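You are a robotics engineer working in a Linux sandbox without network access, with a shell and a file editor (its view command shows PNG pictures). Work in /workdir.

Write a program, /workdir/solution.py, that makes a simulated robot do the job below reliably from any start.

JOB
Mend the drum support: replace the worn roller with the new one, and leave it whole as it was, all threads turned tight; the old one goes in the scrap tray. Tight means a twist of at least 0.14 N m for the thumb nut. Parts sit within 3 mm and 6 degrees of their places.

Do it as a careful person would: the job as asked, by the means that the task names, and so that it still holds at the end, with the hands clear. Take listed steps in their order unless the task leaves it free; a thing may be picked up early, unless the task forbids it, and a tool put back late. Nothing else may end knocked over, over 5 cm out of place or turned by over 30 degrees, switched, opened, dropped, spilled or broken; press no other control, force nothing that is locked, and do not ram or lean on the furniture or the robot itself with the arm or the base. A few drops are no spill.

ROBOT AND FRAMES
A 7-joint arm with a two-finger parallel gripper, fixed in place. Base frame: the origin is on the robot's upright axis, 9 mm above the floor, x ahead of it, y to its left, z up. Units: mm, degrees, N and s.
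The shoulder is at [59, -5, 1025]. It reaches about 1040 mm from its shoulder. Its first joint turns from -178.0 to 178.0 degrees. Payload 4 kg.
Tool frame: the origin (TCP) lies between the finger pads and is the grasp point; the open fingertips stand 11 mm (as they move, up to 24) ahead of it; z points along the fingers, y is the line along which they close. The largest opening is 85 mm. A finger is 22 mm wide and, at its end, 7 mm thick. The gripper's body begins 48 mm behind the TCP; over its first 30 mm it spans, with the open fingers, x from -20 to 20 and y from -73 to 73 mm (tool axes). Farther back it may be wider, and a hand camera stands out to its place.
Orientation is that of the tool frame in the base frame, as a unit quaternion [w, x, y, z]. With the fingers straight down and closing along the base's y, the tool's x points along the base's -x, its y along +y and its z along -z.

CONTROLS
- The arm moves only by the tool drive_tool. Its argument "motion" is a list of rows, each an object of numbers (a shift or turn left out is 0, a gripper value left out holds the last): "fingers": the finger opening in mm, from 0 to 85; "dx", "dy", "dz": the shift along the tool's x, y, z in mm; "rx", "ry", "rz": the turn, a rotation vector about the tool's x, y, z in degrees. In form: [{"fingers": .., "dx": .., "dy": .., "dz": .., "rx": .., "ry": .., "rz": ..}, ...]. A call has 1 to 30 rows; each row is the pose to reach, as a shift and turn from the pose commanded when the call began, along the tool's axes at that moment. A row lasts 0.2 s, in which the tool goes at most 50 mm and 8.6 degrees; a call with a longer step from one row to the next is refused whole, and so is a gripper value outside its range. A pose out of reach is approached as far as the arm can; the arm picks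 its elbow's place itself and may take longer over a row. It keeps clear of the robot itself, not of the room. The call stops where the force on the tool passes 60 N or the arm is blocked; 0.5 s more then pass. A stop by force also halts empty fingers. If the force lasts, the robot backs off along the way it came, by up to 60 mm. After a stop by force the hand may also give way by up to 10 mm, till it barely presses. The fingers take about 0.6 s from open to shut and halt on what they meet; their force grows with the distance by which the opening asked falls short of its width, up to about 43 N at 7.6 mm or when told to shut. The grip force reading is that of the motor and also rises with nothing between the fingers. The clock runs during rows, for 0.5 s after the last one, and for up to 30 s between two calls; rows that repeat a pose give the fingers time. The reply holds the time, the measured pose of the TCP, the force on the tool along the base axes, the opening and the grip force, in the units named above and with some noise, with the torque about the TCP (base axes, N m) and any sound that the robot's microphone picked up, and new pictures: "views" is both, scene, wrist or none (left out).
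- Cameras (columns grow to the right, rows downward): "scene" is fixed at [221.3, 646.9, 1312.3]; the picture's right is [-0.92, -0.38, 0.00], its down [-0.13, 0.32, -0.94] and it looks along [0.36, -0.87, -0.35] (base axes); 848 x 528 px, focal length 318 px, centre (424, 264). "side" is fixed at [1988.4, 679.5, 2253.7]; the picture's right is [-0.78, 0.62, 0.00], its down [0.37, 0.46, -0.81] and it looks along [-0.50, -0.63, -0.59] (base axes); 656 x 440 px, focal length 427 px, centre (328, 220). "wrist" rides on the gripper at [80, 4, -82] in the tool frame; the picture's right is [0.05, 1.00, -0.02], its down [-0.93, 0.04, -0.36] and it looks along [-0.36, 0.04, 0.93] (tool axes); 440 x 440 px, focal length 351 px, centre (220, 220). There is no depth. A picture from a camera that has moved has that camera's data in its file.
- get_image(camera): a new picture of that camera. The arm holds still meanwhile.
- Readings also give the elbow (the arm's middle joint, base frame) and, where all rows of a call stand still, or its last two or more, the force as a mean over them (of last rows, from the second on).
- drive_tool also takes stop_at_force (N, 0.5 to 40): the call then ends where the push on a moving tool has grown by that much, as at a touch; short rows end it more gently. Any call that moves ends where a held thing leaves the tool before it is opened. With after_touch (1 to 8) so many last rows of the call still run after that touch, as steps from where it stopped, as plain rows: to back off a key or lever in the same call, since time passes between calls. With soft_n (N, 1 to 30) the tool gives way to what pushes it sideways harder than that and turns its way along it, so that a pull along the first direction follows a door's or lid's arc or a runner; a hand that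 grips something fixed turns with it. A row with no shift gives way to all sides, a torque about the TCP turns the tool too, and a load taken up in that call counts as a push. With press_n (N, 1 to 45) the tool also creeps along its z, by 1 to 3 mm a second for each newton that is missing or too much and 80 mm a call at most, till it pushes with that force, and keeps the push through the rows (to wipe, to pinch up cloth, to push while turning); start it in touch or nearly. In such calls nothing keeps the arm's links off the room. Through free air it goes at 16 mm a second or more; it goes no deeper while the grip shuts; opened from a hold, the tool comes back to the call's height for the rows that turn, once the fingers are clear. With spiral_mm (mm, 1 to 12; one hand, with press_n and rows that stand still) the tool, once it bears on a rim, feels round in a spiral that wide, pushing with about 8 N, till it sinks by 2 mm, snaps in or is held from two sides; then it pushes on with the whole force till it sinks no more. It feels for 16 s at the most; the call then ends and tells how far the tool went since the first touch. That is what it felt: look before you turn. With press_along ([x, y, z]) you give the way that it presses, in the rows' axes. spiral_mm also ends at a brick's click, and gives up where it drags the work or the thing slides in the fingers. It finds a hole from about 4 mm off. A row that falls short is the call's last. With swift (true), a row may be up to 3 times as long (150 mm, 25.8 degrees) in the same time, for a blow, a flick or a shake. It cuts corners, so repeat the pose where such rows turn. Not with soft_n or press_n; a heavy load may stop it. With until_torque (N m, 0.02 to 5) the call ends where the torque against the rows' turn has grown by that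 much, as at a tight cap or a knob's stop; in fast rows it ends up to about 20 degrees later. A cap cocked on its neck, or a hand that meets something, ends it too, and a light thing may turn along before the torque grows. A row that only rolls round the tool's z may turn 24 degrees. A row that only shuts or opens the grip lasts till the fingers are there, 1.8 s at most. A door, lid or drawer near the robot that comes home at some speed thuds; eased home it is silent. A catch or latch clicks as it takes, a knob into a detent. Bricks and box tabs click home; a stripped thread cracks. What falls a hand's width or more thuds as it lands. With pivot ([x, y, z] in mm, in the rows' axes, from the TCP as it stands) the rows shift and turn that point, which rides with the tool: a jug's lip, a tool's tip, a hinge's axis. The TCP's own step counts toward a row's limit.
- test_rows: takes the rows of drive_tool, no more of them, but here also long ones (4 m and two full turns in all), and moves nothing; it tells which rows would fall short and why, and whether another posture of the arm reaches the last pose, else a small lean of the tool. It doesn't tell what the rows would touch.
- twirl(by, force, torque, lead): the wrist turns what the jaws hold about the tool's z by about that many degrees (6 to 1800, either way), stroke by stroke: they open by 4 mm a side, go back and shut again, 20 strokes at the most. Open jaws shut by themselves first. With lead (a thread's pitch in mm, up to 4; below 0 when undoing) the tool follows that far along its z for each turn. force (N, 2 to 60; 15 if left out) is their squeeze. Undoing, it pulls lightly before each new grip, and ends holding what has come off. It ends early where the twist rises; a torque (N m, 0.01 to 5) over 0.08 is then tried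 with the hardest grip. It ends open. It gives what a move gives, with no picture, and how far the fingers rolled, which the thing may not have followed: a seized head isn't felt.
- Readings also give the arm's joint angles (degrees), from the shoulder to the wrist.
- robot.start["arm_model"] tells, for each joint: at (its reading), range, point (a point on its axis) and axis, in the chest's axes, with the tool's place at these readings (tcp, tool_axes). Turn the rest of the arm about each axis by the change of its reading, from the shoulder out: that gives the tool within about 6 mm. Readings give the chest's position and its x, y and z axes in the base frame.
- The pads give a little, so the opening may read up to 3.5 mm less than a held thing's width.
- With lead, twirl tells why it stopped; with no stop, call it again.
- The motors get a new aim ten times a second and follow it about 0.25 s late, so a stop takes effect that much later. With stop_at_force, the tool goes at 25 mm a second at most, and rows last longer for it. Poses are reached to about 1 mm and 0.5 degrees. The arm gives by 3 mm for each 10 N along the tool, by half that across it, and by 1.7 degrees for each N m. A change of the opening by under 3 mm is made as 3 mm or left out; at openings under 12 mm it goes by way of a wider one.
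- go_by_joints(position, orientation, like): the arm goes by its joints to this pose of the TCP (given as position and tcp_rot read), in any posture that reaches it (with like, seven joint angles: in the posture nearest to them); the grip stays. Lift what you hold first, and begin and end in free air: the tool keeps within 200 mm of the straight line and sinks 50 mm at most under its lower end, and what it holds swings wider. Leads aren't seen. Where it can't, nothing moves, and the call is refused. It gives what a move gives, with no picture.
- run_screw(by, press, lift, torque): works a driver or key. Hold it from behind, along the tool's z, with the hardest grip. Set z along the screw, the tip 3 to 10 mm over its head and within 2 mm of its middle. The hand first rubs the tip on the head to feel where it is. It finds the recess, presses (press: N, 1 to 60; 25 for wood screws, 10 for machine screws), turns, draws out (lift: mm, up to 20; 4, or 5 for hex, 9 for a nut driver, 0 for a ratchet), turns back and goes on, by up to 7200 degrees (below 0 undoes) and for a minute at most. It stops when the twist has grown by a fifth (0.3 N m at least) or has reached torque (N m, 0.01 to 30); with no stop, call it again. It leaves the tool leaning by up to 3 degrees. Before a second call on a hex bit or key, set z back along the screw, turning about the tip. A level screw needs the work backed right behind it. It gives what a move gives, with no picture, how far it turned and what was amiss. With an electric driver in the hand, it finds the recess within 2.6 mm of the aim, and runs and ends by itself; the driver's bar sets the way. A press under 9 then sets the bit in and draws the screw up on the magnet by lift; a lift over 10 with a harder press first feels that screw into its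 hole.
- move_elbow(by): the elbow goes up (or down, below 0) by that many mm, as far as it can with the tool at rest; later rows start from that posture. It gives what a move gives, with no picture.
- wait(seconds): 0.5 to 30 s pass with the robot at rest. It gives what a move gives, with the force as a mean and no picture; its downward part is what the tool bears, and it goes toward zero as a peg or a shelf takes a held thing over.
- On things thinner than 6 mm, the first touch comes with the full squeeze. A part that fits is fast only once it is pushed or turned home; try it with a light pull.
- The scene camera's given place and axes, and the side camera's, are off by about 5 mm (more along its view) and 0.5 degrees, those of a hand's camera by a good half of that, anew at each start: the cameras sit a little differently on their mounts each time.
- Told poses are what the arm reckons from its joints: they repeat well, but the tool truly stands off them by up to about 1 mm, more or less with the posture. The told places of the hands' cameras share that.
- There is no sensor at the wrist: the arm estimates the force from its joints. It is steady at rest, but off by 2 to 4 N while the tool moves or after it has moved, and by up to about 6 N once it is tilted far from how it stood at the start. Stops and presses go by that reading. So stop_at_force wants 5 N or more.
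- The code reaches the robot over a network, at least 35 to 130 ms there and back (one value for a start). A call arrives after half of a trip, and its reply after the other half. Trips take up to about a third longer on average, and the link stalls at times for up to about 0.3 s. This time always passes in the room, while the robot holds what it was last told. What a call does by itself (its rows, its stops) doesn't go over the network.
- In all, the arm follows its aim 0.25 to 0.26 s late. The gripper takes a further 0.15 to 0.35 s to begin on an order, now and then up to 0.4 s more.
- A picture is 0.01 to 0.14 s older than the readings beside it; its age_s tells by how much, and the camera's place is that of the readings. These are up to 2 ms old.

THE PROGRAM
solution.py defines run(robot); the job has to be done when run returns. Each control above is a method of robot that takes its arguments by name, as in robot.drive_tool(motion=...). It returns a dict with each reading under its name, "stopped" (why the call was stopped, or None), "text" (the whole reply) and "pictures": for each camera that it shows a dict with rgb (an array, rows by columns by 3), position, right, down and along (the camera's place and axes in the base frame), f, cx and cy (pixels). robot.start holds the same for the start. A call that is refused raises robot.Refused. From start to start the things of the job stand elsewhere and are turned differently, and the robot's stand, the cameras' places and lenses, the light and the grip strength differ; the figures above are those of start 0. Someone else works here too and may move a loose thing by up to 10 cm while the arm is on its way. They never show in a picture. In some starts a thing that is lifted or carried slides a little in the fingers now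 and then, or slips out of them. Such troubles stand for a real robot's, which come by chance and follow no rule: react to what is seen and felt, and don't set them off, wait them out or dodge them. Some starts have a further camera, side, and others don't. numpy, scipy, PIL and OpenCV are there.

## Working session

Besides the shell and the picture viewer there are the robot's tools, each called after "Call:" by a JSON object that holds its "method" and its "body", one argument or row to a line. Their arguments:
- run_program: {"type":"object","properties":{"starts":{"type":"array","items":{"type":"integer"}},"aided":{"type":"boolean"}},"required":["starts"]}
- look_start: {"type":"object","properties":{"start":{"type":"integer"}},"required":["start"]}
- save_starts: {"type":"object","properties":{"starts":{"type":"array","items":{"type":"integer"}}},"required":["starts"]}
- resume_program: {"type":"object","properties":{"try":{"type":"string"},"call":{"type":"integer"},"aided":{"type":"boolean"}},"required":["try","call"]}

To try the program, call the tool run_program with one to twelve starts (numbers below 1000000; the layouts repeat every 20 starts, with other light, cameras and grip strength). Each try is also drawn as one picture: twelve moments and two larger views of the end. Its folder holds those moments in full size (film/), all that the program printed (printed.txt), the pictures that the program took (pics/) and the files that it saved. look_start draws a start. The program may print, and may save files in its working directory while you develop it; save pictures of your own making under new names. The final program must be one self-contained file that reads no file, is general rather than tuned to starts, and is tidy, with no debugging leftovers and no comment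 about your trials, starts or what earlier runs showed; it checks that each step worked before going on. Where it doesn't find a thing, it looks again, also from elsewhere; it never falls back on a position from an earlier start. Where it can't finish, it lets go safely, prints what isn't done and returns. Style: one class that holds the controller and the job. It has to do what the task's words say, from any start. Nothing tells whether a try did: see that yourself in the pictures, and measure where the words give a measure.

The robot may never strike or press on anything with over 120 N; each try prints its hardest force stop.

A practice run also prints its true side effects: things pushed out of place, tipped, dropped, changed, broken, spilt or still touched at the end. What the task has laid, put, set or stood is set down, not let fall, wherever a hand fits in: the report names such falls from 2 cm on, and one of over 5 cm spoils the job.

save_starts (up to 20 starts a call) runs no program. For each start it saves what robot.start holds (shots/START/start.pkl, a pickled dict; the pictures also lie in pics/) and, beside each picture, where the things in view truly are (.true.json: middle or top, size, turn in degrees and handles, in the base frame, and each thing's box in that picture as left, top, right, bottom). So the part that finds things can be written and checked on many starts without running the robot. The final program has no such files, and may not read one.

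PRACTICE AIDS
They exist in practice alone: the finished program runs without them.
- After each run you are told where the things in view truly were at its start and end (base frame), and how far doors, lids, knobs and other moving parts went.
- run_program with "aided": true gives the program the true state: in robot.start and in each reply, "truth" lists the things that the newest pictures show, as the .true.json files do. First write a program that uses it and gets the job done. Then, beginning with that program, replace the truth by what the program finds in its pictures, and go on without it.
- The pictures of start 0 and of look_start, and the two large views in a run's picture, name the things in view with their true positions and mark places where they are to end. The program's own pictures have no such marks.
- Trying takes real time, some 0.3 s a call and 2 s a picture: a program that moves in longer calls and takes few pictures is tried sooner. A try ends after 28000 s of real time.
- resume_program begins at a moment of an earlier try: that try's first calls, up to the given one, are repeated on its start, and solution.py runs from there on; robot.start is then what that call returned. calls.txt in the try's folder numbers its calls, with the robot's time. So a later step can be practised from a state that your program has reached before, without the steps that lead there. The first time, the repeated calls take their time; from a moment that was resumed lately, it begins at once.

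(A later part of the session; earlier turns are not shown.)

```bash
cd /workdir && sed -n 1,420p dev/main.py
```

```text
"""Replaces the worn roller of a dryer's drum support and screws the support together again.

All things are found in the wrist camera's pictures by fitting edge models to them.
Units are mm, degrees, N and N m. The bracket's x axis points at the end that is mended.
"""
from contextlib import suppress
from types import SimpleNamespace as Record

import cv2
import numpy as np
from scipy.optimize import least_squares
from scipy.spatial.transform import Rotation


class DrumSupportRepair:
    UP = np.array([0.0, 0.0, 1.0])
    BENCH_LEVELS = (715, 745, 775)  # heights at which the first sweep looks for the bracket
    TRAVEL = 135                    # height of the TCP over the board while it crosses the work
    OVERVIEW = 290                  # the same for pictures of a wide area
    SWING = 150                     # how far the wrist rolls with ease, either way from camera outward

    # Nominal sizes; the scale of the actual parts is measured.
    STUD_X, STUD_TOP, PITCH = 70.0, 76.0, 1.25
    # seat: height of the foot when mounted; waist: of the widest band; tips: of the gripping fingertips;
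    # tint: bounds on red against blue, relative to the steel plate, on a ring (radius, height).
    PARTS = {
        'worn roller': Record(seat=18, height=22, width=55.7, waist=11, tips=4, ring=(13, 21), tint=(0.06, 1)),
        'new roller': Record(seat=18, height=22, width=55.7, waist=11, tips=4, ring=(13, 21), tint=(-1, 0.06)),
        'spacer': Record(seat=40, height=16, width=22, waist=8, tips=3, ring=(8.5, 16), tint=(-1, -0.07)),
        'bar': Record(seat=56, height=18, width=8, waist=9, tips=8, ring=(8, 5), tint=(-1, 1)),
        'nut': Record(seat=61, height=16, width=28, waist=11, tips=5, ring=(10, 16), tint=(-0.07, 1)),
    }
    TIGHT = 0.14                    # twist that a tight nut bears
    IN_TRAY = 36                    # how far from the tray's middle a roller within its walls can be

    def __init__(self, robot):
        self.robot = robot
        self.reply = robot.start
        self.arm = self.size_up_arm()
        self.shapes = self.make_shapes()
        self.bias = np.zeros(6)     # error of the wrist camera's told place and axes
        self.scale = 0.965
        self.bracket = None
        self.home = None            # the bracket as it would stand if the work did not shift it
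        self.mounted = {}           # (kind, end) -> how far the part stands above its seat
        self.loose = {}             # (kind, end) -> the part as last seen or set down
        self.tray = None
        self.held = None            # the part in the fingers, with its pose in the tool frame
        self.thread = {}            # nut -> height over its seat at which it came off
        self.steel_tint = 0.0
        self.board = None
        self.slant = 0              # how far the fingers are tipped toward the camera's side
        self.adopt_measured_pose()

    # ------------------------------------------------------------------ geometry

    @staticmethod
    def bearing(vector):
        return np.degrees(np.arctan2(vector[1], vector[0]))

    @staticmethod
    def direction(angle):
        return np.array([np.cos(np.radians(angle)), np.sin(np.radians(angle)), 0.0])

    @staticmethod
    def nearest(angle, to, period=360):
        return to + (angle - to + period / 2) % period - period / 2

    @staticmethod
    def rotation(vector):
        return cv2.Rodrigues(np.radians(np.asarray(vector, float)))[0]

    @staticmethod
    def ring(radius, z, count, x=0.0, facing=0):
        """Edge rows of a level circle; facing 1 shows only its near side, -1 its far side."""
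        angle = np.arange(count) * 2 * np.pi / count
        out = np.c_[np.cos(angle), np.sin(angle), np.zeros(count)]
        return np.c_[out * radius + [x, 0, z], np.cross([0, 0, 1], out), out * facing, np.ones(count)]

    @staticmethod
    def line(start, stop, count, brightness=1.0):
        along = np.subtract(stop, start) / np.linalg.norm(np.subtract(stop, start))
        return np.c_[np.linspace(start, stop, count), np.tile([*along, 0, 0, 0, brightness], (count, 1))]

    def lying(self, walls):
        """Edge rows of cylinders (radius, from, to) along x: the near halves of the rims, and the outline."""
        rows = []
        for radius, start, stop in walls:
            outline = np.vstack([self.ring(radius, z, 36, facing=5.8) for z in np.arange(start + 1, stop - 0.5, 1.2)])
            outline[:, 3:6] = self.UP
            rows += [outline] + [self.ring(radius, z, int(3 * radius), facing=1) for z in (start, stop)]
        rows = np.vstack(rows)
        rows[:, :9] = np.round(rows[:, :9].reshape(-1, 3) @ self.rotation((0, 90, 0)).T, 6).reshape(-1, 9)
        rows[:, 2] += walls[0][0]
        return [rows], [(0, 0, 11, walls[0][0], 0, 2 * walls[0][0])]

    def make_shapes(self):
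        """Edges and bulk of each kind of thing at each tilt, with the origin in the middle of its foot.

        An edge row is a point, its tangent, its facing and the weight of brightness against colour;
        it shows where the facing's product with the direction to the eye is between 0 and 1.
        A bulk row is a level slice: x, y, half length, half width, rounding, height.
        """
        ring, line = self.ring, self.line
        plate, plate_bulk, tray_bulk, bar = [], [(0, 0, 125, 45, 0, 4.7)], [(0, 0, 50, 50, 7, 2)], []
        for side in (-1, 1):
            tray_bulk += [(54 * side, 0, 0, 52, 3, 27), (0, 54 * side, 52, 0, 3, 27)]
            plate += [ring(4, 4.7, 20, x=112 * side),
                      line((125 * side, -36, 4.7), (125 * side, 36, 4.7), 14, 0.3),
                      line((-120, 45 * side, 11.3), (120, 45 * side, 11.3), 30, 0.15)]
            plate_bulk += [(0, 43.5 * side, 125, 1.5, 0, 11.3)]
            plate_bulk += [(self.STUD_X * side, 0, 0, 0, 5, z) for z in range(28, 77, 12)]
            bar += [ring(4.6, 5, 20, x=self.STUD_X * side),
                    line((88 * side, -10, 5), (88 * side, 10, 5), 8),
                    line((-85, 12 * side, 5), (85, 12 * side, 5), 30)]
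        shapes = {
            ('plate', 0): (plate, plate_bulk),
            ('tray', 0): ([np.zeros((0, 10))], tray_bulk),
            ('bar', 0): (bar, [(0, 0, 88, 12, 0.5, 0), (0, 0, 88, 12, 0.5, 5), (0, 0, 28, 4, 0.5, 18)]),
            ('spacer', 0): ([ring(10.9, 15.5, 40, facing=-1), ring(10.9, 0.5, 40, facing=1), ring(5.5, 15.7, 18)],
                            [(0, 0, 0, 0, 10.8, z) for z in (1, 8, 16)]),
            ('spacer', 90): self.lying([(10.9, -7.7, 7.7)]),
            ('nut', 0): ([ring(13.9, 15.5, 48, facing=-1), ring(13.9, 6.2, 48, facing=1), ring(4.6, 15.5, 16)],
                         [(0, 0, 0, 0, 13.8, z) for z in (7, 16)]),
            ('nut', 90): self.lying([(13.9, -4.8, 4.6), (8.7, -10.7, -5.5)]),
            ('nut', 180): ([ring(13.9, 9.7, 48, facing=-1), ring(13.9, 0.8, 48, facing=1), ring(4.4, 15.7, 16),
                            ring(8.6, 15.7, 32, facing=-1), ring(8.7, 10, 32, facing=1)],
                           [(0, 0, 0, 0, 13.8, z) for z in (1, 10)]),
        }
        for kind in ('worn roller', 'new roller'):
            shapes[kind, 0] = ([ring(27.85, 20, 48, facing=-1), ring(27.85, 2, 48, facing=1), ring(18.85, 21, 40),
                                ring(8.45, 21.4, 20)], [(0, 0, 0, 0, 27.5, z) for z in (2, 11, 20)])
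            shapes[kind, 90] = self.lying([(27.85, -10.8, 10.8)])
        return {key: Record(edges=np.vstack(edges), bulk=np.array(bulk)) for key, (edges, bulk) in shapes.items()}

    def thing(self, kind, place, yaw=0.0, scale=None, tilt=0):
        """A thing that stands upright, or lies tipped by `tilt` toward its yaw."""
        shape = self.shapes[kind, tilt]
        return self.moved(Record(kind=kind, tilt=tilt, scale=scale or self.scale, **vars(shape)), place, yaw)

    def moved(self, thing, place, yaw=None, lean=(0, 0)):
        """The thing in another pose; `lean` is a level rotation vector, for one that rests on something."""
        yaw = thing.yaw if yaw is None else yaw
        axes = self.rotation((*lean, 0)) @ self.rotation(yaw * self.UP)
        return Record(**{**vars(thing), 'place': np.array(place, float), 'yaw': yaw, 'lean': lean, 'axes': axes})

    @staticmethod
    def is_oblong(thing):
        return thing.kind == 'bar' or thing.tilt == 90

    def seated(self, part, rise=0.0, plate=None):
        """The part as it sits on the bracket, where the stud hides the edges of its bore."""
        (kind, end), plate = part, plate or self.bracket
        offset = plate.scale * np.array([end * self.STUD_X, 0, self.PARTS[kind].seat])
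        thing = self.thing(kind, plate.place + plate.axes @ offset + rise * self.UP, plate.yaw, plate.scale)
        thing.edges = thing.edges[np.hypot(*thing.edges[:, :2].T) > 9]
        return thing

    def known_things(self, but=None):
        things = [self.bracket] + [self.seated(part, rise) for part, rise in self.mounted.items() if part != but]
        things += [thing for part, thing in self.loose.items() if part != but]
        return things + ([self.tray] if self.tray else [])

    @staticmethod
    def edges_of(things):
        return np.vstack([np.c_[t.place + t.scale * t.edges[:, :3] @ t.axes.T, t.edges[:, 3:6] @ t.axes.T,
                                t.edges[:, 6:9] @ t.axes.T, t.edges[:, 9]] for t in things])

    @staticmethod
    def slices(things):
        for thing in things:
            for x, y, length, width, rounding, z in thing.scale * thing.bulk:
                yield Record(middle=thing.place + thing.axes @ [x, y, z], axes=thing.axes[:2, :2],
                             half=(length, width), rounding=rounding)

    @staticmethod
    def distance(points, piece):
        """Level distance of points from a slice, below zero inside it."""
        beyond = np.abs((points[..., :2] - piece.middle[:2]) @ piece.axes) - piece.half
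        return np.linalg.norm(np.maximum(beyond, 0), axis=-1) - piece.rounding

    def gap(self, points, things, above=-np.inf):
        """Level distance of points from whatever of the things stands higher than `above`."""
        gaps = [self.distance(points, piece) for piece in self.slices(things) if piece.middle[2] > above]
        return np.min(gaps + [np.full(points.shape[:-1], 999.0)], axis=0)

    # ------------------------------------------------------------------ arm

    def size_up_arm(self):
        """The shoulder's place, the wrist's easy reach from it, and the length from wrist to TCP."""
        model = self.reply['arm_model']
        foot, shoulder, _, elbow, _, wrist, _ = np.array(model['point'], float)
        return Record(shoulder=np.r_[foot[:2], shoulder[2]] + self.reply['chest position'],
                      reach=np.linalg.norm(elbow - shoulder) + np.linalg.norm(wrist - elbow) - 12,
                      hand=np.linalg.norm(model['tcp'] - wrist))

    def measured_pose(self):
        w, x, y, z = self.reply['tcp_rot']
        return np.array(self.reply['position'], float), Rotation.from_quat([x, y, z, w]).as_matrix()

    def adopt_measured_pose(self):
        """After a stop, rows count from where the tool is; the last joint tells the wrist's winding."""
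        self.place, self.axes = self.measured_pose()
        winding = self.bearing(self.place) + self.reply['joint angles'][6]
        self.heading = self.nearest(self.bearing(self.axes[:, 0]), winding)

    @staticmethod
    def fingertips(opening):
        """How far the fingertips stand ahead of the TCP."""
        return np.sqrt(57.5 ** 2 - (opening / 2 - 5.5) ** 2) - 33

    def width(self, kind):
        return self.PARTS[kind].width * self.scale

    def waist(self, kind, tilt):
        """Height of the middle of a round part's widest band."""
        part = self.PARTS[kind]
        return self.scale * {0: part.waist, 90: part.width / 2, 180: part.height - part.waist}[tilt]

    def grip_height(self, kind, tilt=0):
        """Height of the TCP over the foot of a gripped part."""
        tips = max(self.waist(kind, tilt) - 6, 2) if tilt else self.PARTS[kind].tips
        return tips + self.fingertips(self.width(kind))

    def lean_at(self, places):
        """How far the tool has to lean outward for the wrist to stay within reach."""
        span = places - self.arm.shoulder
        length = np.linalg.norm(span, axis=-1)
        cosine = (length ** 2 + self.arm.hand ** 2 - self.arm.reach ** 2) / (2 * length * self.arm.hand)
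        return np.degrees(np.maximum(np.arccos(-span[..., 2] / length) - np.arccos(np.clip(cosine, -1, 1)), 0))

    def attitude(self, place, heading):
        """Tool axes with the fingers down and the camera toward `heading`, leaning out where it must."""
        x = self.direction(heading)
        axes = np.column_stack([x, np.cross(x, self.UP), -self.UP]) @ self.rotation((0, self.slant, 0))
        return self.rotation(self.lean_at(place) * self.direction(self.bearing(place - self.arm.shoulder) - 90)) @ axes

    def drive(self, poses, fingers=None, **options):
        """Runs rows of shift and turn; tells whether they all ran."""
        rows = [dict(zip(('dx', 'dy', 'dz', 'rx', 'ry', 'rz'), map(float, pose))) for pose in poses]
        if fingers is not None:
            rows[0]['fingers'] = float(min(fingers, 85))
        self.reply = self.robot.drive_tool(motion=rows, **options)
        arrived = not (self.reply['stopped'] or self.fell_short())
        if arrived:
            self.place = self.place + self.axes @ poses[-1][:3]
            self.axes = self.axes @ self.rotation(poses[-1][3:])
        else:
            self.adopt_measured_pose()
        self.heed_slip()
        return arrived

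    def fell_short(self):
        return 'out of reach' in self.reply['text']

    def heed_slip(self):
        """Opens the fingers at once when a part has left them, or they might carry off a stud in its place."""
        if self.held and not self.held.fallen and not self.grips(self.held.thing.kind):
            self.log(' LOST', self.held.part, self.reply['gripper_width'])  #DBG
            print(f'The {self.held.thing.kind} slipped out of the fingers.')
            self.held.fallen = self.moved(self.carried(), np.r_[self.place[:2], self.bracket.place[2]])
            self.set_fingers(self.open_width(self.held.thing.kind))

    def glide(self, place, heading, step, **options):
        """One straight move, turning on the way."""
        shift = self.axes.T @ (place - self.place)
        turn = Rotation.from_matrix(self.axes.T @ self.attitude(place, heading)).as_rotvec(degrees=True)
        count = int(np.clip(np.ceil(max(np.linalg.norm(shift) / step, np.linalg.norm(turn) / 8)), 1, 30))
        arrived = self.drive([np.r_[shift, turn] * (row + 1) / count for row in range(count)], **options)
        if arrived:
            self.heading = heading
        return arrived

    def roll(self, angle, press=0.0, advance=0.0, step=23.9, **options):
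        """Rolls the tool, clockwise from above, after going down by `press` and while going down by `advance`."""
        count = int(np.ceil(abs(angle) / step))
        shares = np.arange(0 if press else 1, count + 1) / count
        arrived = self.drive([np.array([0, 0, press + advance * k, 0, 0, angle * k]) for k in shares], **options)
        if arrived:
            self.heading -= angle
        return arrived

    def move(self, place, heading=None, fingers=None):
        """Goes straight to a place through free air, then rolls what is left to the heading."""
        heading = self.heading if heading is None else heading
        for _ in range(4):
            on_the_way = min(np.linalg.norm(place - self.place) / 5 + 2, 150)
            passing = self.heading + np.clip(heading - self.heading, -on_the_way, on_the_way)
            if self.glide(place, passing, 40, fingers=fingers):
                if abs(passing - heading) < 0.01 or self.roll(passing - heading):
                    return
            if self.fell_short():
                self.reply = self.robot.move_elbow(by=200)
        raise RuntimeError('the arm could not get where it had to go')

    def take_posture(self, place):
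        """Goes to a place high up with the elbow over the shoulder, which leaves all joints room both ways."""
        heading = self.inward(place)
        x, y, z, w = Rotation.from_matrix(self.attitude(place, heading)).as_quat().tolist()
        like = [float(angle) for angle in (self.bearing(place), 20, 0, 80, 0, 80, heading - self.bearing(place))]
        with suppress(RuntimeError):
            self.move(place, heading, 85)
        with suppress(self.robot.Refused):
            self.reply = self.robot.go_by_joints(position=place.tolist(), orientation=[w, x, y, z], like=like)
        self.adopt_measured_pose()

    def rise(self, height=TRAVEL):
        level = self.bracket.place[2] + height
        if self.place[2] < level - 1:
            self.move(np.r_[self.place[:2], level])

    def travel(self, place, heading, height=TRAVEL, fingers=None):
        """Crosses the work to stand `height` over the board at a place."""
        self.rise()
        self.move(np.r_[place[:2], self.bracket.place[2] + height], self.nearest(heading, self.bearing(place)), fingers)

    def inward(self, place):
        """The nearest easy heading at a place that has the camera on the robot's side, looking out."""
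        return self.bearing(place) + np.copysign(self.SWING, self.heading - self.bearing(self.place))

    def feel_to(self, level, step=2.0, force=6):
        """Goes up or down to a level, slowly; tells whether the tool was stopped."""
        return not self.glide(np.r_[self.place[:2], level], self.heading, step, stop_at_force=force)

    def blocked_before(self, level, step=2.0, force=6):
        """Feels the way to a level; the arm's own friction can stop it too, so only a stop that recurs counts."""
        stops = [np.inf]
        while self.feel_to(level, min(step, 2) if len(stops) > 1 else step, force):
            if np.abs(np.subtract(stops, self.place[2])).min() < 1:
                return True
            stops.append(self.place[2])
            self.log('  stop at', self.place[2] - level, self.reply['wrist_force'])  #DBG
        return False

    def centre_on(self, place, yaw=None, tolerance=0.4):
        """Brings the held part, or else the TCP, over a place; each move errs anew, so corrections are damped."""
        for attempt in range(3):
            position = self.carried().place if self.held else self.measured_pose()[0]
            axes = self.carried().axes if self.held else self.measured_pose()[1]
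            miss = place - position
            twist = 0 if yaw is None else self.nearest(yaw - self.bearing(axes[:, 0]), 0, 180)
            if np.linalg.norm(miss[:2]) < tolerance and abs(twist) < 0.7 * tolerance:
                return
            shift = 0.4 * miss if attempt else miss + 0.5 * (self.measured_pose()[0] - self.place)
            self.move(self.place + shift * [1, 1, 0], self.heading + twist * (0.4 if attempt else 1))

    def set_fingers(self, opening):
        self.drive([np.zeros(6)], fingers=opening)

    def carried(self):
        """The held part in the base frame."""
        position, axes = self.measured_pose()
        place, axes = position + axes @ self.held.place, axes @ self.held.axes
        thing = self.moved(self.held.thing, place, self.bearing(axes[:, 0]))
        thing.axes = axes
        return thing

    def note_held(self, part, thing):
        position, axes = self.measured_pose()
        self.held = Record(part=part, place=axes.T @ (thing.place - position), axes=axes.T @ thing.axes,
                           thing=self.thing(thing.kind, thing.place, tilt=thing.tilt), fallen=None)

    def grips(self, kind):
        return -4 < self.reply['gripper_width'] - self.width(kind) < 2.5

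    # ------------------------------------------------------------------ camera

    def look(self):
        self.drive([np.zeros(6)], views='wrist')
        picture = self.reply['pictures']['wrist']
        rgb = cv2.GaussianBlur(np.asarray(picture['rgb'], np.float32), (0, 0), 0.7)
        red, green, blue = cv2.split(rgb)
        return Record(rgb=rgb, features=np.dstack([rgb.mean(2), 0.7 * (red - blue), green - (red + blue) / 2]),
                      eye=np.array(picture['position'], float), focal=picture['f'],
                      axes=np.column_stack([picture['right'], picture['down'], picture['along']]),
                      centre=np.array([picture['cx'], picture['cy']]) - 0.5, tool=self.measured_pose(),
                      opening=self.reply['gripper_width'], held=[self.carried()] if self.held else [])

    def look_at(self, place, height, heading=None, ahead=30):
        """A picture from over a place, or as near as the arm gets; it lies `ahead` of the TCP toward the camera."""
        heading = self.inward(place) if heading is None else heading
        stand = (place - ahead * self.direction(heading))[:2]
        radius = np.linalg.norm(stand)
        with suppress(RuntimeError):
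            self.travel(stand * np.clip(radius, 380, 740) / radius, heading, height, None if self.held else 85)
        return self.look()

    def camera(self, view, bias=None):
        bias = self.bias if bias is None else bias
        return view.eye + view.axes @ bias[:3], view.axes @ self.rotation(bias[3:])

    def project(self, view, points, bias=None):
        eye, axes = self.camera(view, bias)
        local = (points - eye) @ axes
        return view.centre + view.focal * local[..., :2] / np.maximum(local[..., 2:], 1)

    @staticmethod
    def sample(image, pixels):
        return cv2.remap(image, pixels.astype(np.float32), None, cv2.INTER_CUBIC, borderMode=cv2.BORDER_REPLICATE)

    def in_sight(self, view, points, covers=()):
        """Which points lie in the picture, hidden neither by the fingers nor by the covering things."""
        eye = self.camera(view)[0]
        pixels = self.project(view, points)
        seen = ((pixels > 4) & (pixels < np.array(view.rgb.shape[1::-1]) - 5)).all(-1)
        depth = points[..., 2:] - eye[2]
        for piece in self.slices(covers):
            crossing = eye + (points - eye) * (piece.middle[2] - eye[2]) / depth
            seen &= (points[..., 2] > piece.middle[2] - 3) | (self.distance(crossing, piece) >= 0)
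        position, axes = view.tool
        eye, points = (eye - position) @ axes, (points - position) @ axes
        for x in (11, 0, -11):
            crossing = eye + (points - eye) * (eye[0] - x) / np.maximum(eye[0] - points[..., :1], 1e-3)
            aside, z = np.abs(crossing[..., 1]) - view.opening / 2, crossing[..., 2]
            finger = (aside > -1) & (z < np.where(aside < 12, self.fingertips(view.opening) + 2, -8))
            seen &= ~(finger & (points[..., 0] < x + 1))
        return seen

    def share_in_sight(self, view, things):
        return self.in_sight(view, self.edges_of(things)[:, :3], view.held).mean()
```

```bash
cd /workdir && sed -n 420,930p dev/main.py
```

```text
        return self.in_sight(view, self.edges_of(things)[:, :3], view.held).mean()

    def plan(self, view, image, middle, half, cell):
        """The image redrawn on a level grid round `middle` (columns along x), and where that is in sight."""
        steps = np.arange(-half, half + 1) * float(cell)
        points = middle + np.dstack([*np.meshgrid(steps, steps), np.zeros((len(steps),) * 2)])
        blur = max(0.4 * cell * view.focal / (view.eye[2] - middle[2]), 0.1)
        redrawn = self.sample(cv2.GaussianBlur(image, (0, 0), blur), self.project(view, points))
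        return redrawn, self.in_sight(view, points, view.held)

    @staticmethod
    def tint(rgb):
        return (rgb[..., 0] - rgb[..., 2]) / (rgb.sum(-1) + 30)

    def tint_at(self, view, thing, points):
        pixels = self.project(view, thing.place + thing.scale * np.asarray(points)[:, :3] @ thing.axes.T)
        return np.median(self.tint(self.sample(view.rgb, pixels[None])))

    def has_its_colour(self, view, thing):
        part = self.PARTS[thing.kind]
        skin = self.ring(3, part.width, 12) if thing.tilt == 90 else self.ring(*part.ring, 24)
        tint = self.tint_at(view, thing, skin) - self.steel_tint
        self.log('   tint', thing.kind, tint)  #DBG
        return part.tint[0] < tint < part.tint[1]

    # ------------------------------------------------------------------ model fitting

    @staticmethod
    def showing(edges, to_eye):
        facing = (edges[:, 6:9] * to_eye).sum(1) / np.linalg.norm(to_eye, axis=-1)
        return (facing >= 0) & (facing <= 1)

    def trace(self, view, things, covers, bias, reach):
        """For each model edge point in sight, the picture's edge within `reach` pixels across it."""
        edges = self.edges_of(things)
        showing = self.showing(edges, self.camera(view, bias)[0] - edges[:, :3])
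        index = np.flatnonzero(showing & self.in_sight(view, edges[:, :3], [*things, *covers]))
        if not len(index):
            return Record(index=index, pixels=np.zeros((0, 2)), across=np.zeros((0, 2)), expected=0)
        pixels = self.project(view, edges[index, :3], bias)
        along = self.project(view, edges[index, :3] + 0.1 * edges[index, 3:6], bias) - pixels
        along /= np.linalg.norm(along, axis=1, keepdims=True)
        across = along[:, ::-1] * [-1, 1]
        offsets = np.arange(-reach - 1, reach + 1.01, 0.25)
        grid = pixels[:, None] + offsets[:, None] * across[:, None]
        profile = np.mean([self.sample(view.features, grid + k * along[:, None]) for k in (-1, 0, 1)], axis=0)
        change = profile[:, 4:] - profile[:, :-4]
        change[..., 0] *= edges[index, 9:]
        strength, offsets = np.linalg.norm(change, axis=2), offsets[3:-3]
        before, here, after = strength[:, :-2], strength[:, 1:-1], strength[:, 2:]
        merit = here * ((here >= before) & (here > after) & (here > 3)) * np.exp(-0.7 * (offsets / reach) ** 2)
        exact = offsets + 0.125 * (before - after) / np.minimum(before - 2 * here + after, -1e-6)
        best = np.arange(len(index)), merit.argmax(1)
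        found = merit[best] > 0
        return Record(index=index[found], pixels=(pixels + exact[best][:, None] * across)[found],
                      across=across[found], expected=len(index))

    def fit(self, views, model, guess, spread, covers=(), reaches=(6, 4, 2.5, 1.5, 1.5), bias=None):
        """Adjusts the numbers of `model` (numbers -> things) till its edges lie on those of the views.

        `spread` is how far each number may be off; `bias` (numbers -> camera error) fits the camera too.
        Returns the numbers and, for each view, the share of the expected edges that it bears out.
        """
        guess, spread = np.array(guess, float), np.array(spread, float)
        bias = bias or (lambda _: self.bias)
        unit, state = np.eye(len(guess)), np.zeros(len(guess))

        def misses(at, traces):
            numbers = guess + spread * at
            points = self.edges_of(model(numbers))[:, :3]
            return [((self.project(view, points[t.index], bias(numbers)) - t.pixels) * t.across).sum(1)
                    for view, t in zip(views, traces)]

        for reach in reaches:
            numbers = guess + spread * state
            traces = [self.trace(view, model(numbers), covers, bias(numbers), reach) for view in views]
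            miss = np.concatenate(misses(state, traces))
            slope = np.column_stack([np.concatenate(misses(state + 1e-3 * d, traces)) - miss for d in unit]) / 1e-3
            noise = max(0.35, reach / 5)
            for _ in range(3):
                weighted = slope.T / (9 * (noise ** 2 + miss ** 2))
                change = -np.linalg.solve(weighted @ slope + unit, weighted @ miss + state)
                state, miss = state + change, miss + slope @ change
        support = [(np.abs(miss) < 1).sum() / max(t.expected, 30) for miss, t in zip(misses(state, traces), traces)]
        self.log_fit(views, model(guess + spread * state), traces, bias(guess + spread * state), support)  #DBG
        return guess + spread * state, np.array(support)

    def refine(self, views, thing, shift=3, lift=0, turn=3, lean=0, **options):
        """A thing with its pose, which may be off by so much, fitted to the views, and its support in the last."""
        def model(numbers):
            return [self.moved(thing, numbers[:3], numbers[3], numbers[4:])]

        spread = (shift, shift, lift, 10 if thing.tilt == 90 else turn * self.is_oblong(thing), lean, lean)
        numbers, support = self.fit(views, model, [*thing.place, thing.yaw, *thing.lean], spread, **options)
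        return model(numbers)[0], support[-1]

    def refine_loose(self, views, thing, reaches):
        """Fits a loose part as lying flat or, where that is borne out far better, as leaning on something."""
        fits = [self.refine(views, self.moved(thing, thing.place), lift=4.5, reaches=reaches)]
        flat, support = fits[0]
        if support < 0.8 and thing.tilt != 90 and self.has_its_colour(views[0], thing):
            leans = [angle * self.direction(turn + angle) for angle in (16, 42) for turn in range(0, 360, 60)]
            guesses = [thing] + [self.moved(flat, flat.place - np.cross(lean, self.UP) / 5, lean=lean[:2])
                                 for lean in leans]
            fits += [self.refine(views, guess, shift=8, lift=10, lean=15, reaches=(6, 5, 4, 3, 2, 1.5, 1.5))
                     for guess in guesses]
        fits = [fit for fit in fits if np.hypot(*fit[0].lean) < 52]
        return max(fits, key=lambda fit: fit[1] - 0.15 * any(fit[0].lean))

    def candidates(self, view, things, middle, radius, cell, yaws, count=4):
        """The likeliest places and yaws, within `radius` of `middle`, of things modelled round the origin."""
        edges = self.edges_of(things)
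        edges = edges[self.showing(edges, self.UP)]
        edges = edges[[self.gap(point, things, point[2] + 3) >= 0 for point in edges[:, :3]]]
        extent = int(np.hypot(*edges[:, :2].T).max() / cell) + 2
        half = int(radius / cell)
        levels = np.round(edges[:, 2] / (5 * cell))
        layers = []
        for level in np.unique(levels):
            layer = edges[levels == level]
            plan, seen = self.plan(view, view.features, middle + layer[:, 2].mean() * self.UP, half + extent, cell)
            slope = (cv2.Sobel(plan, -1, 1, 0) + 1j * cv2.Sobel(plan, -1, 0, 1)) / 8
            grain = -seen.astype(float) * (slope ** 2).sum(2) / ((np.abs(slope) ** 2).sum(2) + 25)
            layers.append((layer, cv2.GaussianBlur(np.float32(np.dstack([grain.real, grain.imag])), (0, 0), 0.6)))
        best, best_yaw = np.full((2, 2 * half + 1, 2 * half + 1), -np.inf)
        for yaw in yaws:
            turn, score = np.exp(1j * np.radians(yaw)), 0
            for layer, grain in layers:
                spots = np.round(layer[:, :2] @ [1, 1j] * turn / cell) + extent * (1 + 1j)
                wanted = (layer[:, 3:5] @ [1, 1j] * turn) ** 2
                template = np.zeros((2 * extent + 1, 2 * extent + 1, 2), np.float32)
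                np.add.at(template, (spots.imag.astype(int), spots.real.astype(int)), np.c_[wanted.real, wanted.imag])
                score = score + cv2.matchTemplate(grain, template, cv2.TM_CCORR) / len(edges)
            best_yaw[score > best] = yaw
            best = np.maximum(best, score)
        found = []
        while len(found) < count and best.max() > 0.15:
            row, column = np.unravel_index(best.argmax(), best.shape)
            found.append((middle + cell * np.array([column - half, row - half, 0]), best_yaw[row, column]))
            self.log('   candidate', things[0].kind, *found[-1], best.max())  #DBG
            cv2.circle(best, (int(column), int(row)), int(15 / cell), 0, -1)
        return found

    # ------------------------------------------------------------------ finding the bracket

    def whole_bracket(self, numbers, scale=None, nut_rises=None):
        """The untouched bracket at a place and yaw; the bar, and nuts of unknown height, only cover."""
        plate = self.thing('plate', numbers[:3], numbers[3], scale)
        rollers = [self.seated(('new roller', end), 0, plate) for end in (-1, 1)]
        nuts = [self.seated(('nut', end), rise, plate) for end, rise in zip((-1, 1), nut_rises or (0, 0))]
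        covers = [self.seated(part, 0, plate) for part in (('bar', 0), ('spacer', -1), ('spacer', 1))]
        for thing in covers + ([] if nut_rises else nuts):
            thing.edges = thing.edges[:0]
        return [plate] + rollers + nuts + covers

    def spot_bracket(self, view, middles, radius, cell, yaws):
        """Place and yaw of the untouched bracket as this one picture shows it, or None."""
        fits = [self.fit([view], self.whole_bracket, [*place, yaw], (8, 8, 15, 3), reaches=(6, 5, 4, 3, 2, 1.5))
                for middle in middles
                for place, yaw in self.candidates(view, self.whole_bracket(np.zeros(4)), middle, radius, cell, yaws, 2)]
        merits = [support[0] * min(1, 1.3 * self.share_in_sight(view, self.whole_bracket(numbers)))
                  for numbers, support in fits]
        self.log('  spot bracket', np.array(merits), fits[np.argmax(merits)][0] if fits else None)  #DBG
        return fits[np.argmax(merits)][0] if fits and max(merits) > 0.6 else None

    def sweep(self):
        """Looks round from high up, and yields each place and yaw at which the bracket seems to be."""
        first, high = self.bearing(self.place), (max(self.BENCH_LEVELS) + 320) * self.UP
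        self.take_posture(480 * self.direction(first) + high)
        others = sorted((first + turn for turn in (-70, -35, 35, 70) if abs(first + turn) < 100), key=abs)
        for radius in (540, 620):
            for azimuth in [first] + others:
                out = self.direction(azimuth)
                self.move(radius * out + high, self.inward(out))
                middles = [(radius + 30) * out + level * self.UP for level in self.BENCH_LEVELS]
                view = self.look()
                numbers = self.spot_bracket(view, middles, 260, 3.5, range(0, 180, 3))
                if numbers is not None:
                    yield view, numbers

    def reconcile(self, sightings):
        """Camera error, bracket pose and scale that agree with what each picture alone shows."""
        seen = [(view, self.project(view, self.edges_of(self.whole_bracket(numbers))[::12, :3]))
                for view, numbers in sightings]
        guess = np.r_[np.zeros(6), sightings[-1][1], self.scale]
        spread = np.array([3, 3, 3, 0.4, 0.4, 0.4, 30, 30, 30, 5, 0.03])

        def misses(numbers):
            points = self.edges_of(self.whole_bracket(numbers[6:10], numbers[10]))[::12, :3]
            return np.concatenate([(self.project(view, points, numbers[:6]) - pixels).ravel() / 3
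                                   for view, pixels in seen] + [(numbers - guess) / spread])

        return least_squares(misses, guess, x_scale=spread).x

    def measure_bracket(self, view, numbers):
        """Looks at the bracket from three sides to fix its pose, its scale and the camera's error."""
        numbers[3] = yaw = self.nearest(numbers[3], self.bearing(numbers) - 90, 180)
        sightings = [(view, numbers)]
        self.bracket = self.thing('plate', numbers[:3], yaw)
        stations = [(180, 220, 0), (180, 140, -15), (90, 220, 0), (90, 135, 0), (0, 135, -15), (0, 220, 0)]
        mirrored = self.heading < self.bearing(self.place)
        for turn, height, ahead in stations:
            view = self.look_at(self.bracket.place, height, yaw + (180 - turn if mirrored else turn), ahead)
            middles = [self.bracket.place + rise * self.UP for rise in (-9, 0, 9)]
            numbers = self.spot_bracket(view, middles, 30, 2.5, yaw + np.arange(-4, 5, 2))
            if numbers is None:
                return None
            sightings.append((view, numbers))
            joint = self.reconcile(sightings)
            self.bracket = self.thing('plate', joint[6:9], joint[9])
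        views = [view for view, _ in sightings[1:]]
        self.log(' reconciled', joint)  #DBG
        joint, support = self.fit(views, lambda n: self.whole_bracket(n[6:10], n[10], list(n[11:])), [*joint, 1, 1],
                                  (3, 3, 3, 0.4, 0.4, 0.4, 3, 3, 1, 1, 0.01, 2, 2),
                                  reaches=(6, 5, 4, 3, 2, 1.5, 1.5), bias=lambda n: n[:6])
        self.log(' calibrated', joint, support)  #DBG
        if support.min() < 0.55:
            return None
        self.bias, self.scale = joint[:6], joint[10]
        self.bracket = self.thing('plate', joint[6:9], joint[9])
        return views, joint[11:]

    def find_bracket(self):
        """Finds the bracket and tells its worn end by the tyre's colour. Returns the views taken."""
        measured = next(filter(None, (self.measure_bracket(*sighting) for sighting in self.sweep())), None)
        if not measured:
            raise RuntimeError('the drum support was not found')
        views, rises = measured
        tyre = [(x, y, 20) for x in (-8, -4, 0, 4, 8) for y in (-23, 23)]
        tints = [np.median([self.tint_at(view, self.seated(('new roller', end)), tyre) for view in views])
                 for end in (-1, 1)]
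        steel = [(x, y, 4.7) for x in range(-30, 31, 10) for y in (-34, 34)]
        self.steel_tint = np.median([self.tint_at(view, self.bracket, steel) for view in views])
        self.log(' tints', np.array(tints), self.steel_tint)  #DBG
        if tints[0] > tints[1]:
            self.bracket, rises = self.thing('plate', self.bracket.place, self.bracket.yaw + 180), rises[::-1]
        self.mounted = {('new roller', -1): 0, ('worn roller', 1): 0, ('spacer', -1): 0, ('spacer', 1): 0,
                        ('bar', 0): 0, ('nut', -1): rises[0], ('nut', 1): rises[1]}
        return views

    def touch_bracket(self):
        """Feels the top of the bar's rib, to tie the camera's heights to those of the fingertips."""
< truncated lines 243-271 >
...for nut in nuts]
        numbers, support = self.fit([view], model, guess, [2, 2, 0.01, 1] + [1.5] * len(nuts), view.held)
        self.log('  bracket', numbers - guess, numbers[4:], support)  #DBG
        if support[0] < 0.55:
            return False
        self.bracket = self.thing('plate', numbers[:3], numbers[3])
        self.mounted.update(zip(nuts, numbers[4:]))
        return True

    def track_bracket(self):
        """Updates the bracket's pose from here, or finds it anew from above. Returns the view from here."""
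        view = self.look()
        if self.fit_bracket(view, self.bracket.place, self.bracket.yaw):
            return view
        place, yaw = self.bracket.place, self.bracket.yaw
        for turn in (180, 120, 240):
            wide = self.look_at(place, self.OVERVIEW, self.bearing(place) + turn, 50)
            origin = self.thing('plate', np.zeros(3))
            model = [origin] + [self.seated(part, rise, origin) for part, rise in self.mounted.items()]
            if any(self.fit_bracket(wide, *found)
                   for found in self.candidates(wide, model, place, 140, 2.5, yaw + np.arange(-88, 89, 2))):
                return None
        raise RuntimeError('the drum support was lost from sight')

    def stand_over(self, part, heading, level, fingers=None):
        """Brings the tool, or what it holds, over a part's seat, checked by a picture from there."""
        for _ in range(4):
            seat = self.seated(part)
            if part[0] == 'bar':
                heading = self.nearest(seat.yaw, heading, 180)
            was_away = np.linalg.norm((seat.place - self.place)[:2]) > 6
            if was_away:
                self.travel(seat.place, heading, fingers=fingers)
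                heading = self.heading
            self.move(np.r_[self.place[:2], level], heading, fingers)
            view = self.track_bracket()
            jump = np.linalg.norm(self.seated(part).place - seat.place)
            if view and jump < 4:
                return view
            if was_away and jump > 8:   # someone else has moved it, and there it shall stay
                self.home = self.bracket
        raise RuntimeError('the drum support does not stay in place')

    # ------------------------------------------------------------------ finding the other things

    def map_board(self, views, half=130, cell=4):
        """Maps how far each spot round the bracket is from anything that is not bare board."""
        middle, wood = self.bracket.place.copy(), np.zeros((2 * half + 1,) * 2, bool)
        steps = np.arange(-half, half + 1) * float(cell)
        points = middle + np.dstack([*np.meshgrid(steps, steps), np.zeros(wood.shape)])
        beside = np.abs(self.gap(points, [self.bracket]) - 25) < 15
        for view in views:
            rgb, seen = self.plan(view, view.rgb, middle, half, cell)
            if (beside & seen).sum() > 50:
                usual = np.median(rgb[beside & seen], axis=0)
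                yellow = (rgb[..., 1] - rgb[..., 2]) / (rgb.sum(2) + 1) > 0.5 * (usual[1] - usual[2]) / usual.sum()
                wood |= seen & yellow & (self.tint(rgb) > 0.65 * self.tint(usual)) & (rgb.sum(2) > 0.6 * usual.sum())
        _, labels = cv2.connectedComponents(cv2.morphologyEx(wood.astype(np.uint8), cv2.MORPH_OPEN, np.ones((5, 5))))
        bare = np.isin(labels, labels[beside & (labels > 0)]).astype(np.uint8)
        if not bare.any():
            raise RuntimeError('the board was not found')
        _, (width, length), angle = cv2.minAreaRect(cv2.findNonZero(bare))
        outward = self.direction(self.nearest(angle + 90 * (width > length), self.bearing(middle), 180))
        self.board = Record(points=points, cell=cell, room=cell * cv2.distanceTransform(bare, cv2.DIST_L2, 5),
                            outward=outward, far_edge=(points[bare > 0] @ outward).max())
        self.log(' board', cell * width, cell * length, self.bearing(outward) - 90, self.board.far_edge - middle @ outward)  #DBG
        self.log_image('board', np.minimum(self.board.room * 3 + bare * 60, 255))  #DBG

    def room_at(self, points):
        cells = np.round((points - self.board.points[0, 0]) / self.board.cell).astype(int)
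        cells = np.clip(cells, 0, len(self.board.room) - 1)
        return self.board.room[cells[..., 1], cells[..., 0]]

    def lookouts(self):
        """Places from over which the board and the table round it are seen."""
        along = np.cross(self.board.outward, self.UP)
        return [self.bracket.place + x * along + y * self.board.outward
                for y in (0, -140, 70) for x in (200, -200, 0, 380, -380)]

    def spot_tray(self, view, half=150, cell=2):
        """The square, red tray as this picture shows it, or None, and whether all of it is in sight."""
        middle = np.r_[view.tool[0][:2], self.bracket.place[2] + 26]
        rgb, seen = self.plan(view, view.rgb, middle, half, cell)
        red, green, blue = cv2.split(rgb)
        mask = seen & (red - green > 0.3 * red + 8) & (red - green > 2.5 * np.abs(green - blue))
        mask = cv2.morphologyEx(mask.astype(np.uint8), cv2.MORPH_CLOSE, np.ones((3, 3)))
        outlines = cv2.findContours(mask, cv2.RETR_EXTERNAL, cv2.CHAIN_APPROX_NONE)[0]
        for outline in sorted(outlines, key=cv2.contourArea, reverse=True):
            (column, row), sides, angle = cv2.minAreaRect(outline)
            place = np.r_[middle[:2] + cell * (np.array([column, row]) - half), self.bracket.place[2]]
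            by_board = self.room_at(place + self.ring(85, 0, 16)[:, :3]).max() > 0
            if by_board and cell * min(sides) > 20 and 50 < cell * max(sides) < 145:
                whole = cell * min(sides) > 90 and min(sides) > 0.92 * max(sides)
                self.log('  tray', place, cell * np.array(sides), angle, whole)  #DBG
                return self.thing('tray', place, angle), whole
        return None, False

    def find_tray(self):
        """Looks from high up till the whole tray is seen. Returns that view."""
        for place in ([self.tray.place] if self.tray else []) + self.lookouts():
            for ahead in (45, 45, 65):
                view = self.look_at(place, self.OVERVIEW, self.bearing(place), ahead)
                tray, whole = self.spot_tray(view)
                if not tray:
                    break
                if whole and np.linalg.norm(tray.place - place) < 40:
                    self.tray = tray
                    return view
                place = tray.place
        raise RuntimeError('the scrap tray was not found')

    def spot_part(self, view, part, middle, radius):
        """The loose part within `radius` of `middle`, on whichever face this picture shows it, or None."""
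        kind = part[0]
        others = [thing for thing in self.known_things(but=part) if thing.kind not in ('plate', 'tray')]
        best, best_merit, poses = None, 0, []
        for tilt in (0, 90, 180):
            if (kind, tilt) not in self.shapes or best_merit > 0.85:
                continue
            model = self.thing(kind, np.zeros(3), tilt=tilt)
            cell, yaws = 1.2, range(0, 360, 15 if tilt == 90 else 360)
            if kind == 'bar':
                cell, yaws = 2.0, self.loose[part].yaw + np.arange(-90, 90, 2)
            poses = [(place, yaw) for place, _ in poses[:1] for yaw in range(0, 180, 15) if tilt == 90]
            poses += [(place, yaw) for place, yaw in self.candidates(view, [model], middle, radius, cell, yaws, 8)
                      if self.gap(place, others) > 4 and place @ self.board.outward < self.board.far_edge + 25]
            for place, yaw in poses + [(place, yaw + 180) for place, yaw in poses if tilt == 90]:
                thing, support = self.refine_loose([view], self.moved(model, place, yaw), (4, 2.5, 1.5, 1.5))
                in_sight = self.share_in_sight(view, [thing])
                support -= 0.1 * any(thing.lean)
                merit = support - np.linalg.norm(place - middle) / 2000
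                self.log('  spot', kind, tilt, thing.place, thing.yaw, thing.lean, support, in_sight)  #DBG
                if support > 0.6 and in_sight > 0.6 and merit > best_merit and self.has_its_colour(view, thing):
                    best, best_merit = thing, merit
        return best

    def search(self, part):
        """Yields sightings of a loose part from high up: round where it was last, then all over the board."""
        for place in ([self.loose[part].place] if part in self.loose else []) + self.lookouts():
            place = np.r_[place[:2], self.bracket.place[2]]
            thing = self.spot_part(self.look_at(place, self.OVERVIEW), part, place, 220)
            if thing:
                yield thing
        raise RuntimeError(f'the {part[0]} was not found')

    def survey(self, views):
        """Maps the free board and notes where the tray and the new roller are."""
        ends = [self.bracket.place + x * self.bracket.axes[:, 0] for x in (-200, 200)]
        wide = [(place, self.look_at(place, self.OVERVIEW, ahead=0)) for place in ends]
        self.map_board(views + [view for _, view in wide])
        roller = ('new roller', 1)
        for place, view in wide:
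            self.tray = self.tray or self.spot_tray(view)[0]
            thing = self.spot_part(view, roller, place, 220)
            if thing:
                self.loose[roller] = thing
        self.find_tray()
        if roller not in self.loose:
            self.loose[roller] = next(self.search(roller))

    # ------------------------------------------------------------------ room for the hand

    def open_width(self, kind):
        return self.width(kind) + 13

    def hand_room(self, kind, places, heading, things):
        """Clearance of the open hand, down round a part, from the things and from the leaflet behind the board."""
        half, foot = self.open_width(kind) / 2, np.max(places[..., 2])
        limbs = [(80 * self.direction(heading), 35, 65)]
        for aside in (self.direction(heading - 90), self.direction(heading + 90)):
            limbs += [((half + 3) * aside, 12, 2.5), ((half + 18) * aside, 16, 24), ((45 + half / 4) * aside, 18, 48)]
        return np.min([np.minimum(self.gap(places + offset, things, foot + height),
                                  self.board.far_edge + 40 - (places + offset) @ self.board.outward) - radius
                       for offset, radius, height in limbs], axis=0)

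    def slant_room(self, places, heading, things):
        """Clearance of the hand as it swings over a part to tip it, which the arm can do only side on."""
        ahead = self.direction(heading)
        gaps = [self.gap(places + x * ahead, things, self.bracket.place[2] + 24) - 50 for x in range(-170, 150, 50)]
        side_on = np.abs(places @ ahead) < 0.45 * np.hypot(*places[:, :2].T)
        return np.where(side_on, np.min(gaps + [self.gap(places - 25 * ahead, things) - 50], axis=0), -99)

    def awkwardness(self, place, heading):
        """Cost, in mm of clearance, of the roll to a heading and of a wrist wound past its easy range."""
        winding = self.nearest(heading - np.degrees(np.arctan2(place[..., 1], place[..., 0])), 0)
        return np.abs(winding - self.heading + self.bearing(self.place)) / 100 + 8 * (np.abs(winding) > self.SWING)

    def roomiest_grip(self, thing, things, failed=(), step=15):
        """The heading, in steps from a part's yaw, that leaves the hand most room, and an offset if it is cramped."""
        def merit(grip):
            room = self.hand_room(thing.kind, thing.place + grip.offset, grip.heading, things)
            room = min(room - 3, 0) - np.linalg.norm(grip.offset) / 2 if grip.offset.any() else min(room, 20)
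            askew = abs(self.direction(grip.heading)[:2] @ thing.lean)
            repeats = np.sum(np.cos(np.radians(np.subtract(failed, grip.heading))) ** 8)
            return room - self.awkwardness(thing.place, grip.heading) - askew / 2 - 6 * repeats

        return max((Record(heading=heading, offset=ahead * self.direction(heading) + up * self.UP)
                    for heading in thing.yaw + np.arange(0, 360, 180 if self.is_oblong(thing) else step)
                    for ahead in (0, -5, 5) for up in (0, 4.5)), key=merit)

    def detour(self, part, places):
        """Cost, in mm of clearance, of parking a part far from its seat or under the rollers' ways."""
        cost = np.linalg.norm(places - self.seated(part).place, axis=1) / 40
        stud = self.seated(('new roller', 1)).place[:2]
        for thing in filter(None, (self.tray, self.loose.get(('new roller', 1)))):
            way = thing.place[:2] - stud
            under = stud + np.outer(np.clip((places[:, :2] - stud) @ way / (way @ way + 1), 0, 1), way)
            cost += np.maximum(55 - np.linalg.norm(places[:, :2] - under, axis=1), 0) / 8
        return cost

    def free_spot(self, part, slanted=False):
        """The best place on the bare board for a part, and the heading to set it down with."""
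        kind, things = part[0], self.known_things(but=part)
        if kind != 'bar' and ('bar', 0) in self.mounted and not slanted:
            things.append(self.thing('bar', *self.free_spot(('bar', 0))))
        places = self.board.points[::2, ::2][self.board.room[::2, ::2] > 12]
        places = places[(np.hypot(*places[:, :2].T) > 400) & (self.lean_at(places + self.TRAVEL * self.UP) == 0)]
        if kind == 'bar':
            headings, spine, radius = self.bracket.yaw + np.arange(0, 360, 10), np.linspace(-76, 76, 9), 14
        else:
            headings, spine, radius = self.bracket.yaw + np.arange(0, 360, 30), [0], self.PARTS[kind].width / 2
        neighbours = [thing for other, thing in self.loose.items() if other != part]
        detour, choices = self.detour(part, places), []
        for heading in headings:
            body = places[:, None] + np.outer(spine, self.direction(heading))
            gaps = [self.room_at(body) + 5, self.gap(body, things) - 5, self.gap(body, neighbours) - 20]
            room = np.minimum(np.min(gaps, axis=(0, 2)) - radius, self.hand_room(kind, places, heading, things) + 5)
            if slanted:
                room = np.minimum(room, self.slant_room(places, heading, things) + 15)
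            merit = np.minimum(room, 25) - detour - self.awkwardness(places, heading) - 99 * (room <= 0)
            choices += [(merit[k], room[k], places[k], heading) for k in np.argsort(merit)[-1:]]
        _, room, place, heading = max(choices, key=lambda choice: choice[0], default=(0, 0, None, None))
        self.log('  free spot', part, place, heading, room)  #DBG
        if room <= 0:
            raise RuntimeError(f'there is no room on the board for the {kind}')
        return place, heading

    # ------------------------------------------------------------------ handling parts

    def let_go(self):
        """Opens the fingers round the held part, and returns it as it then stands."""
```

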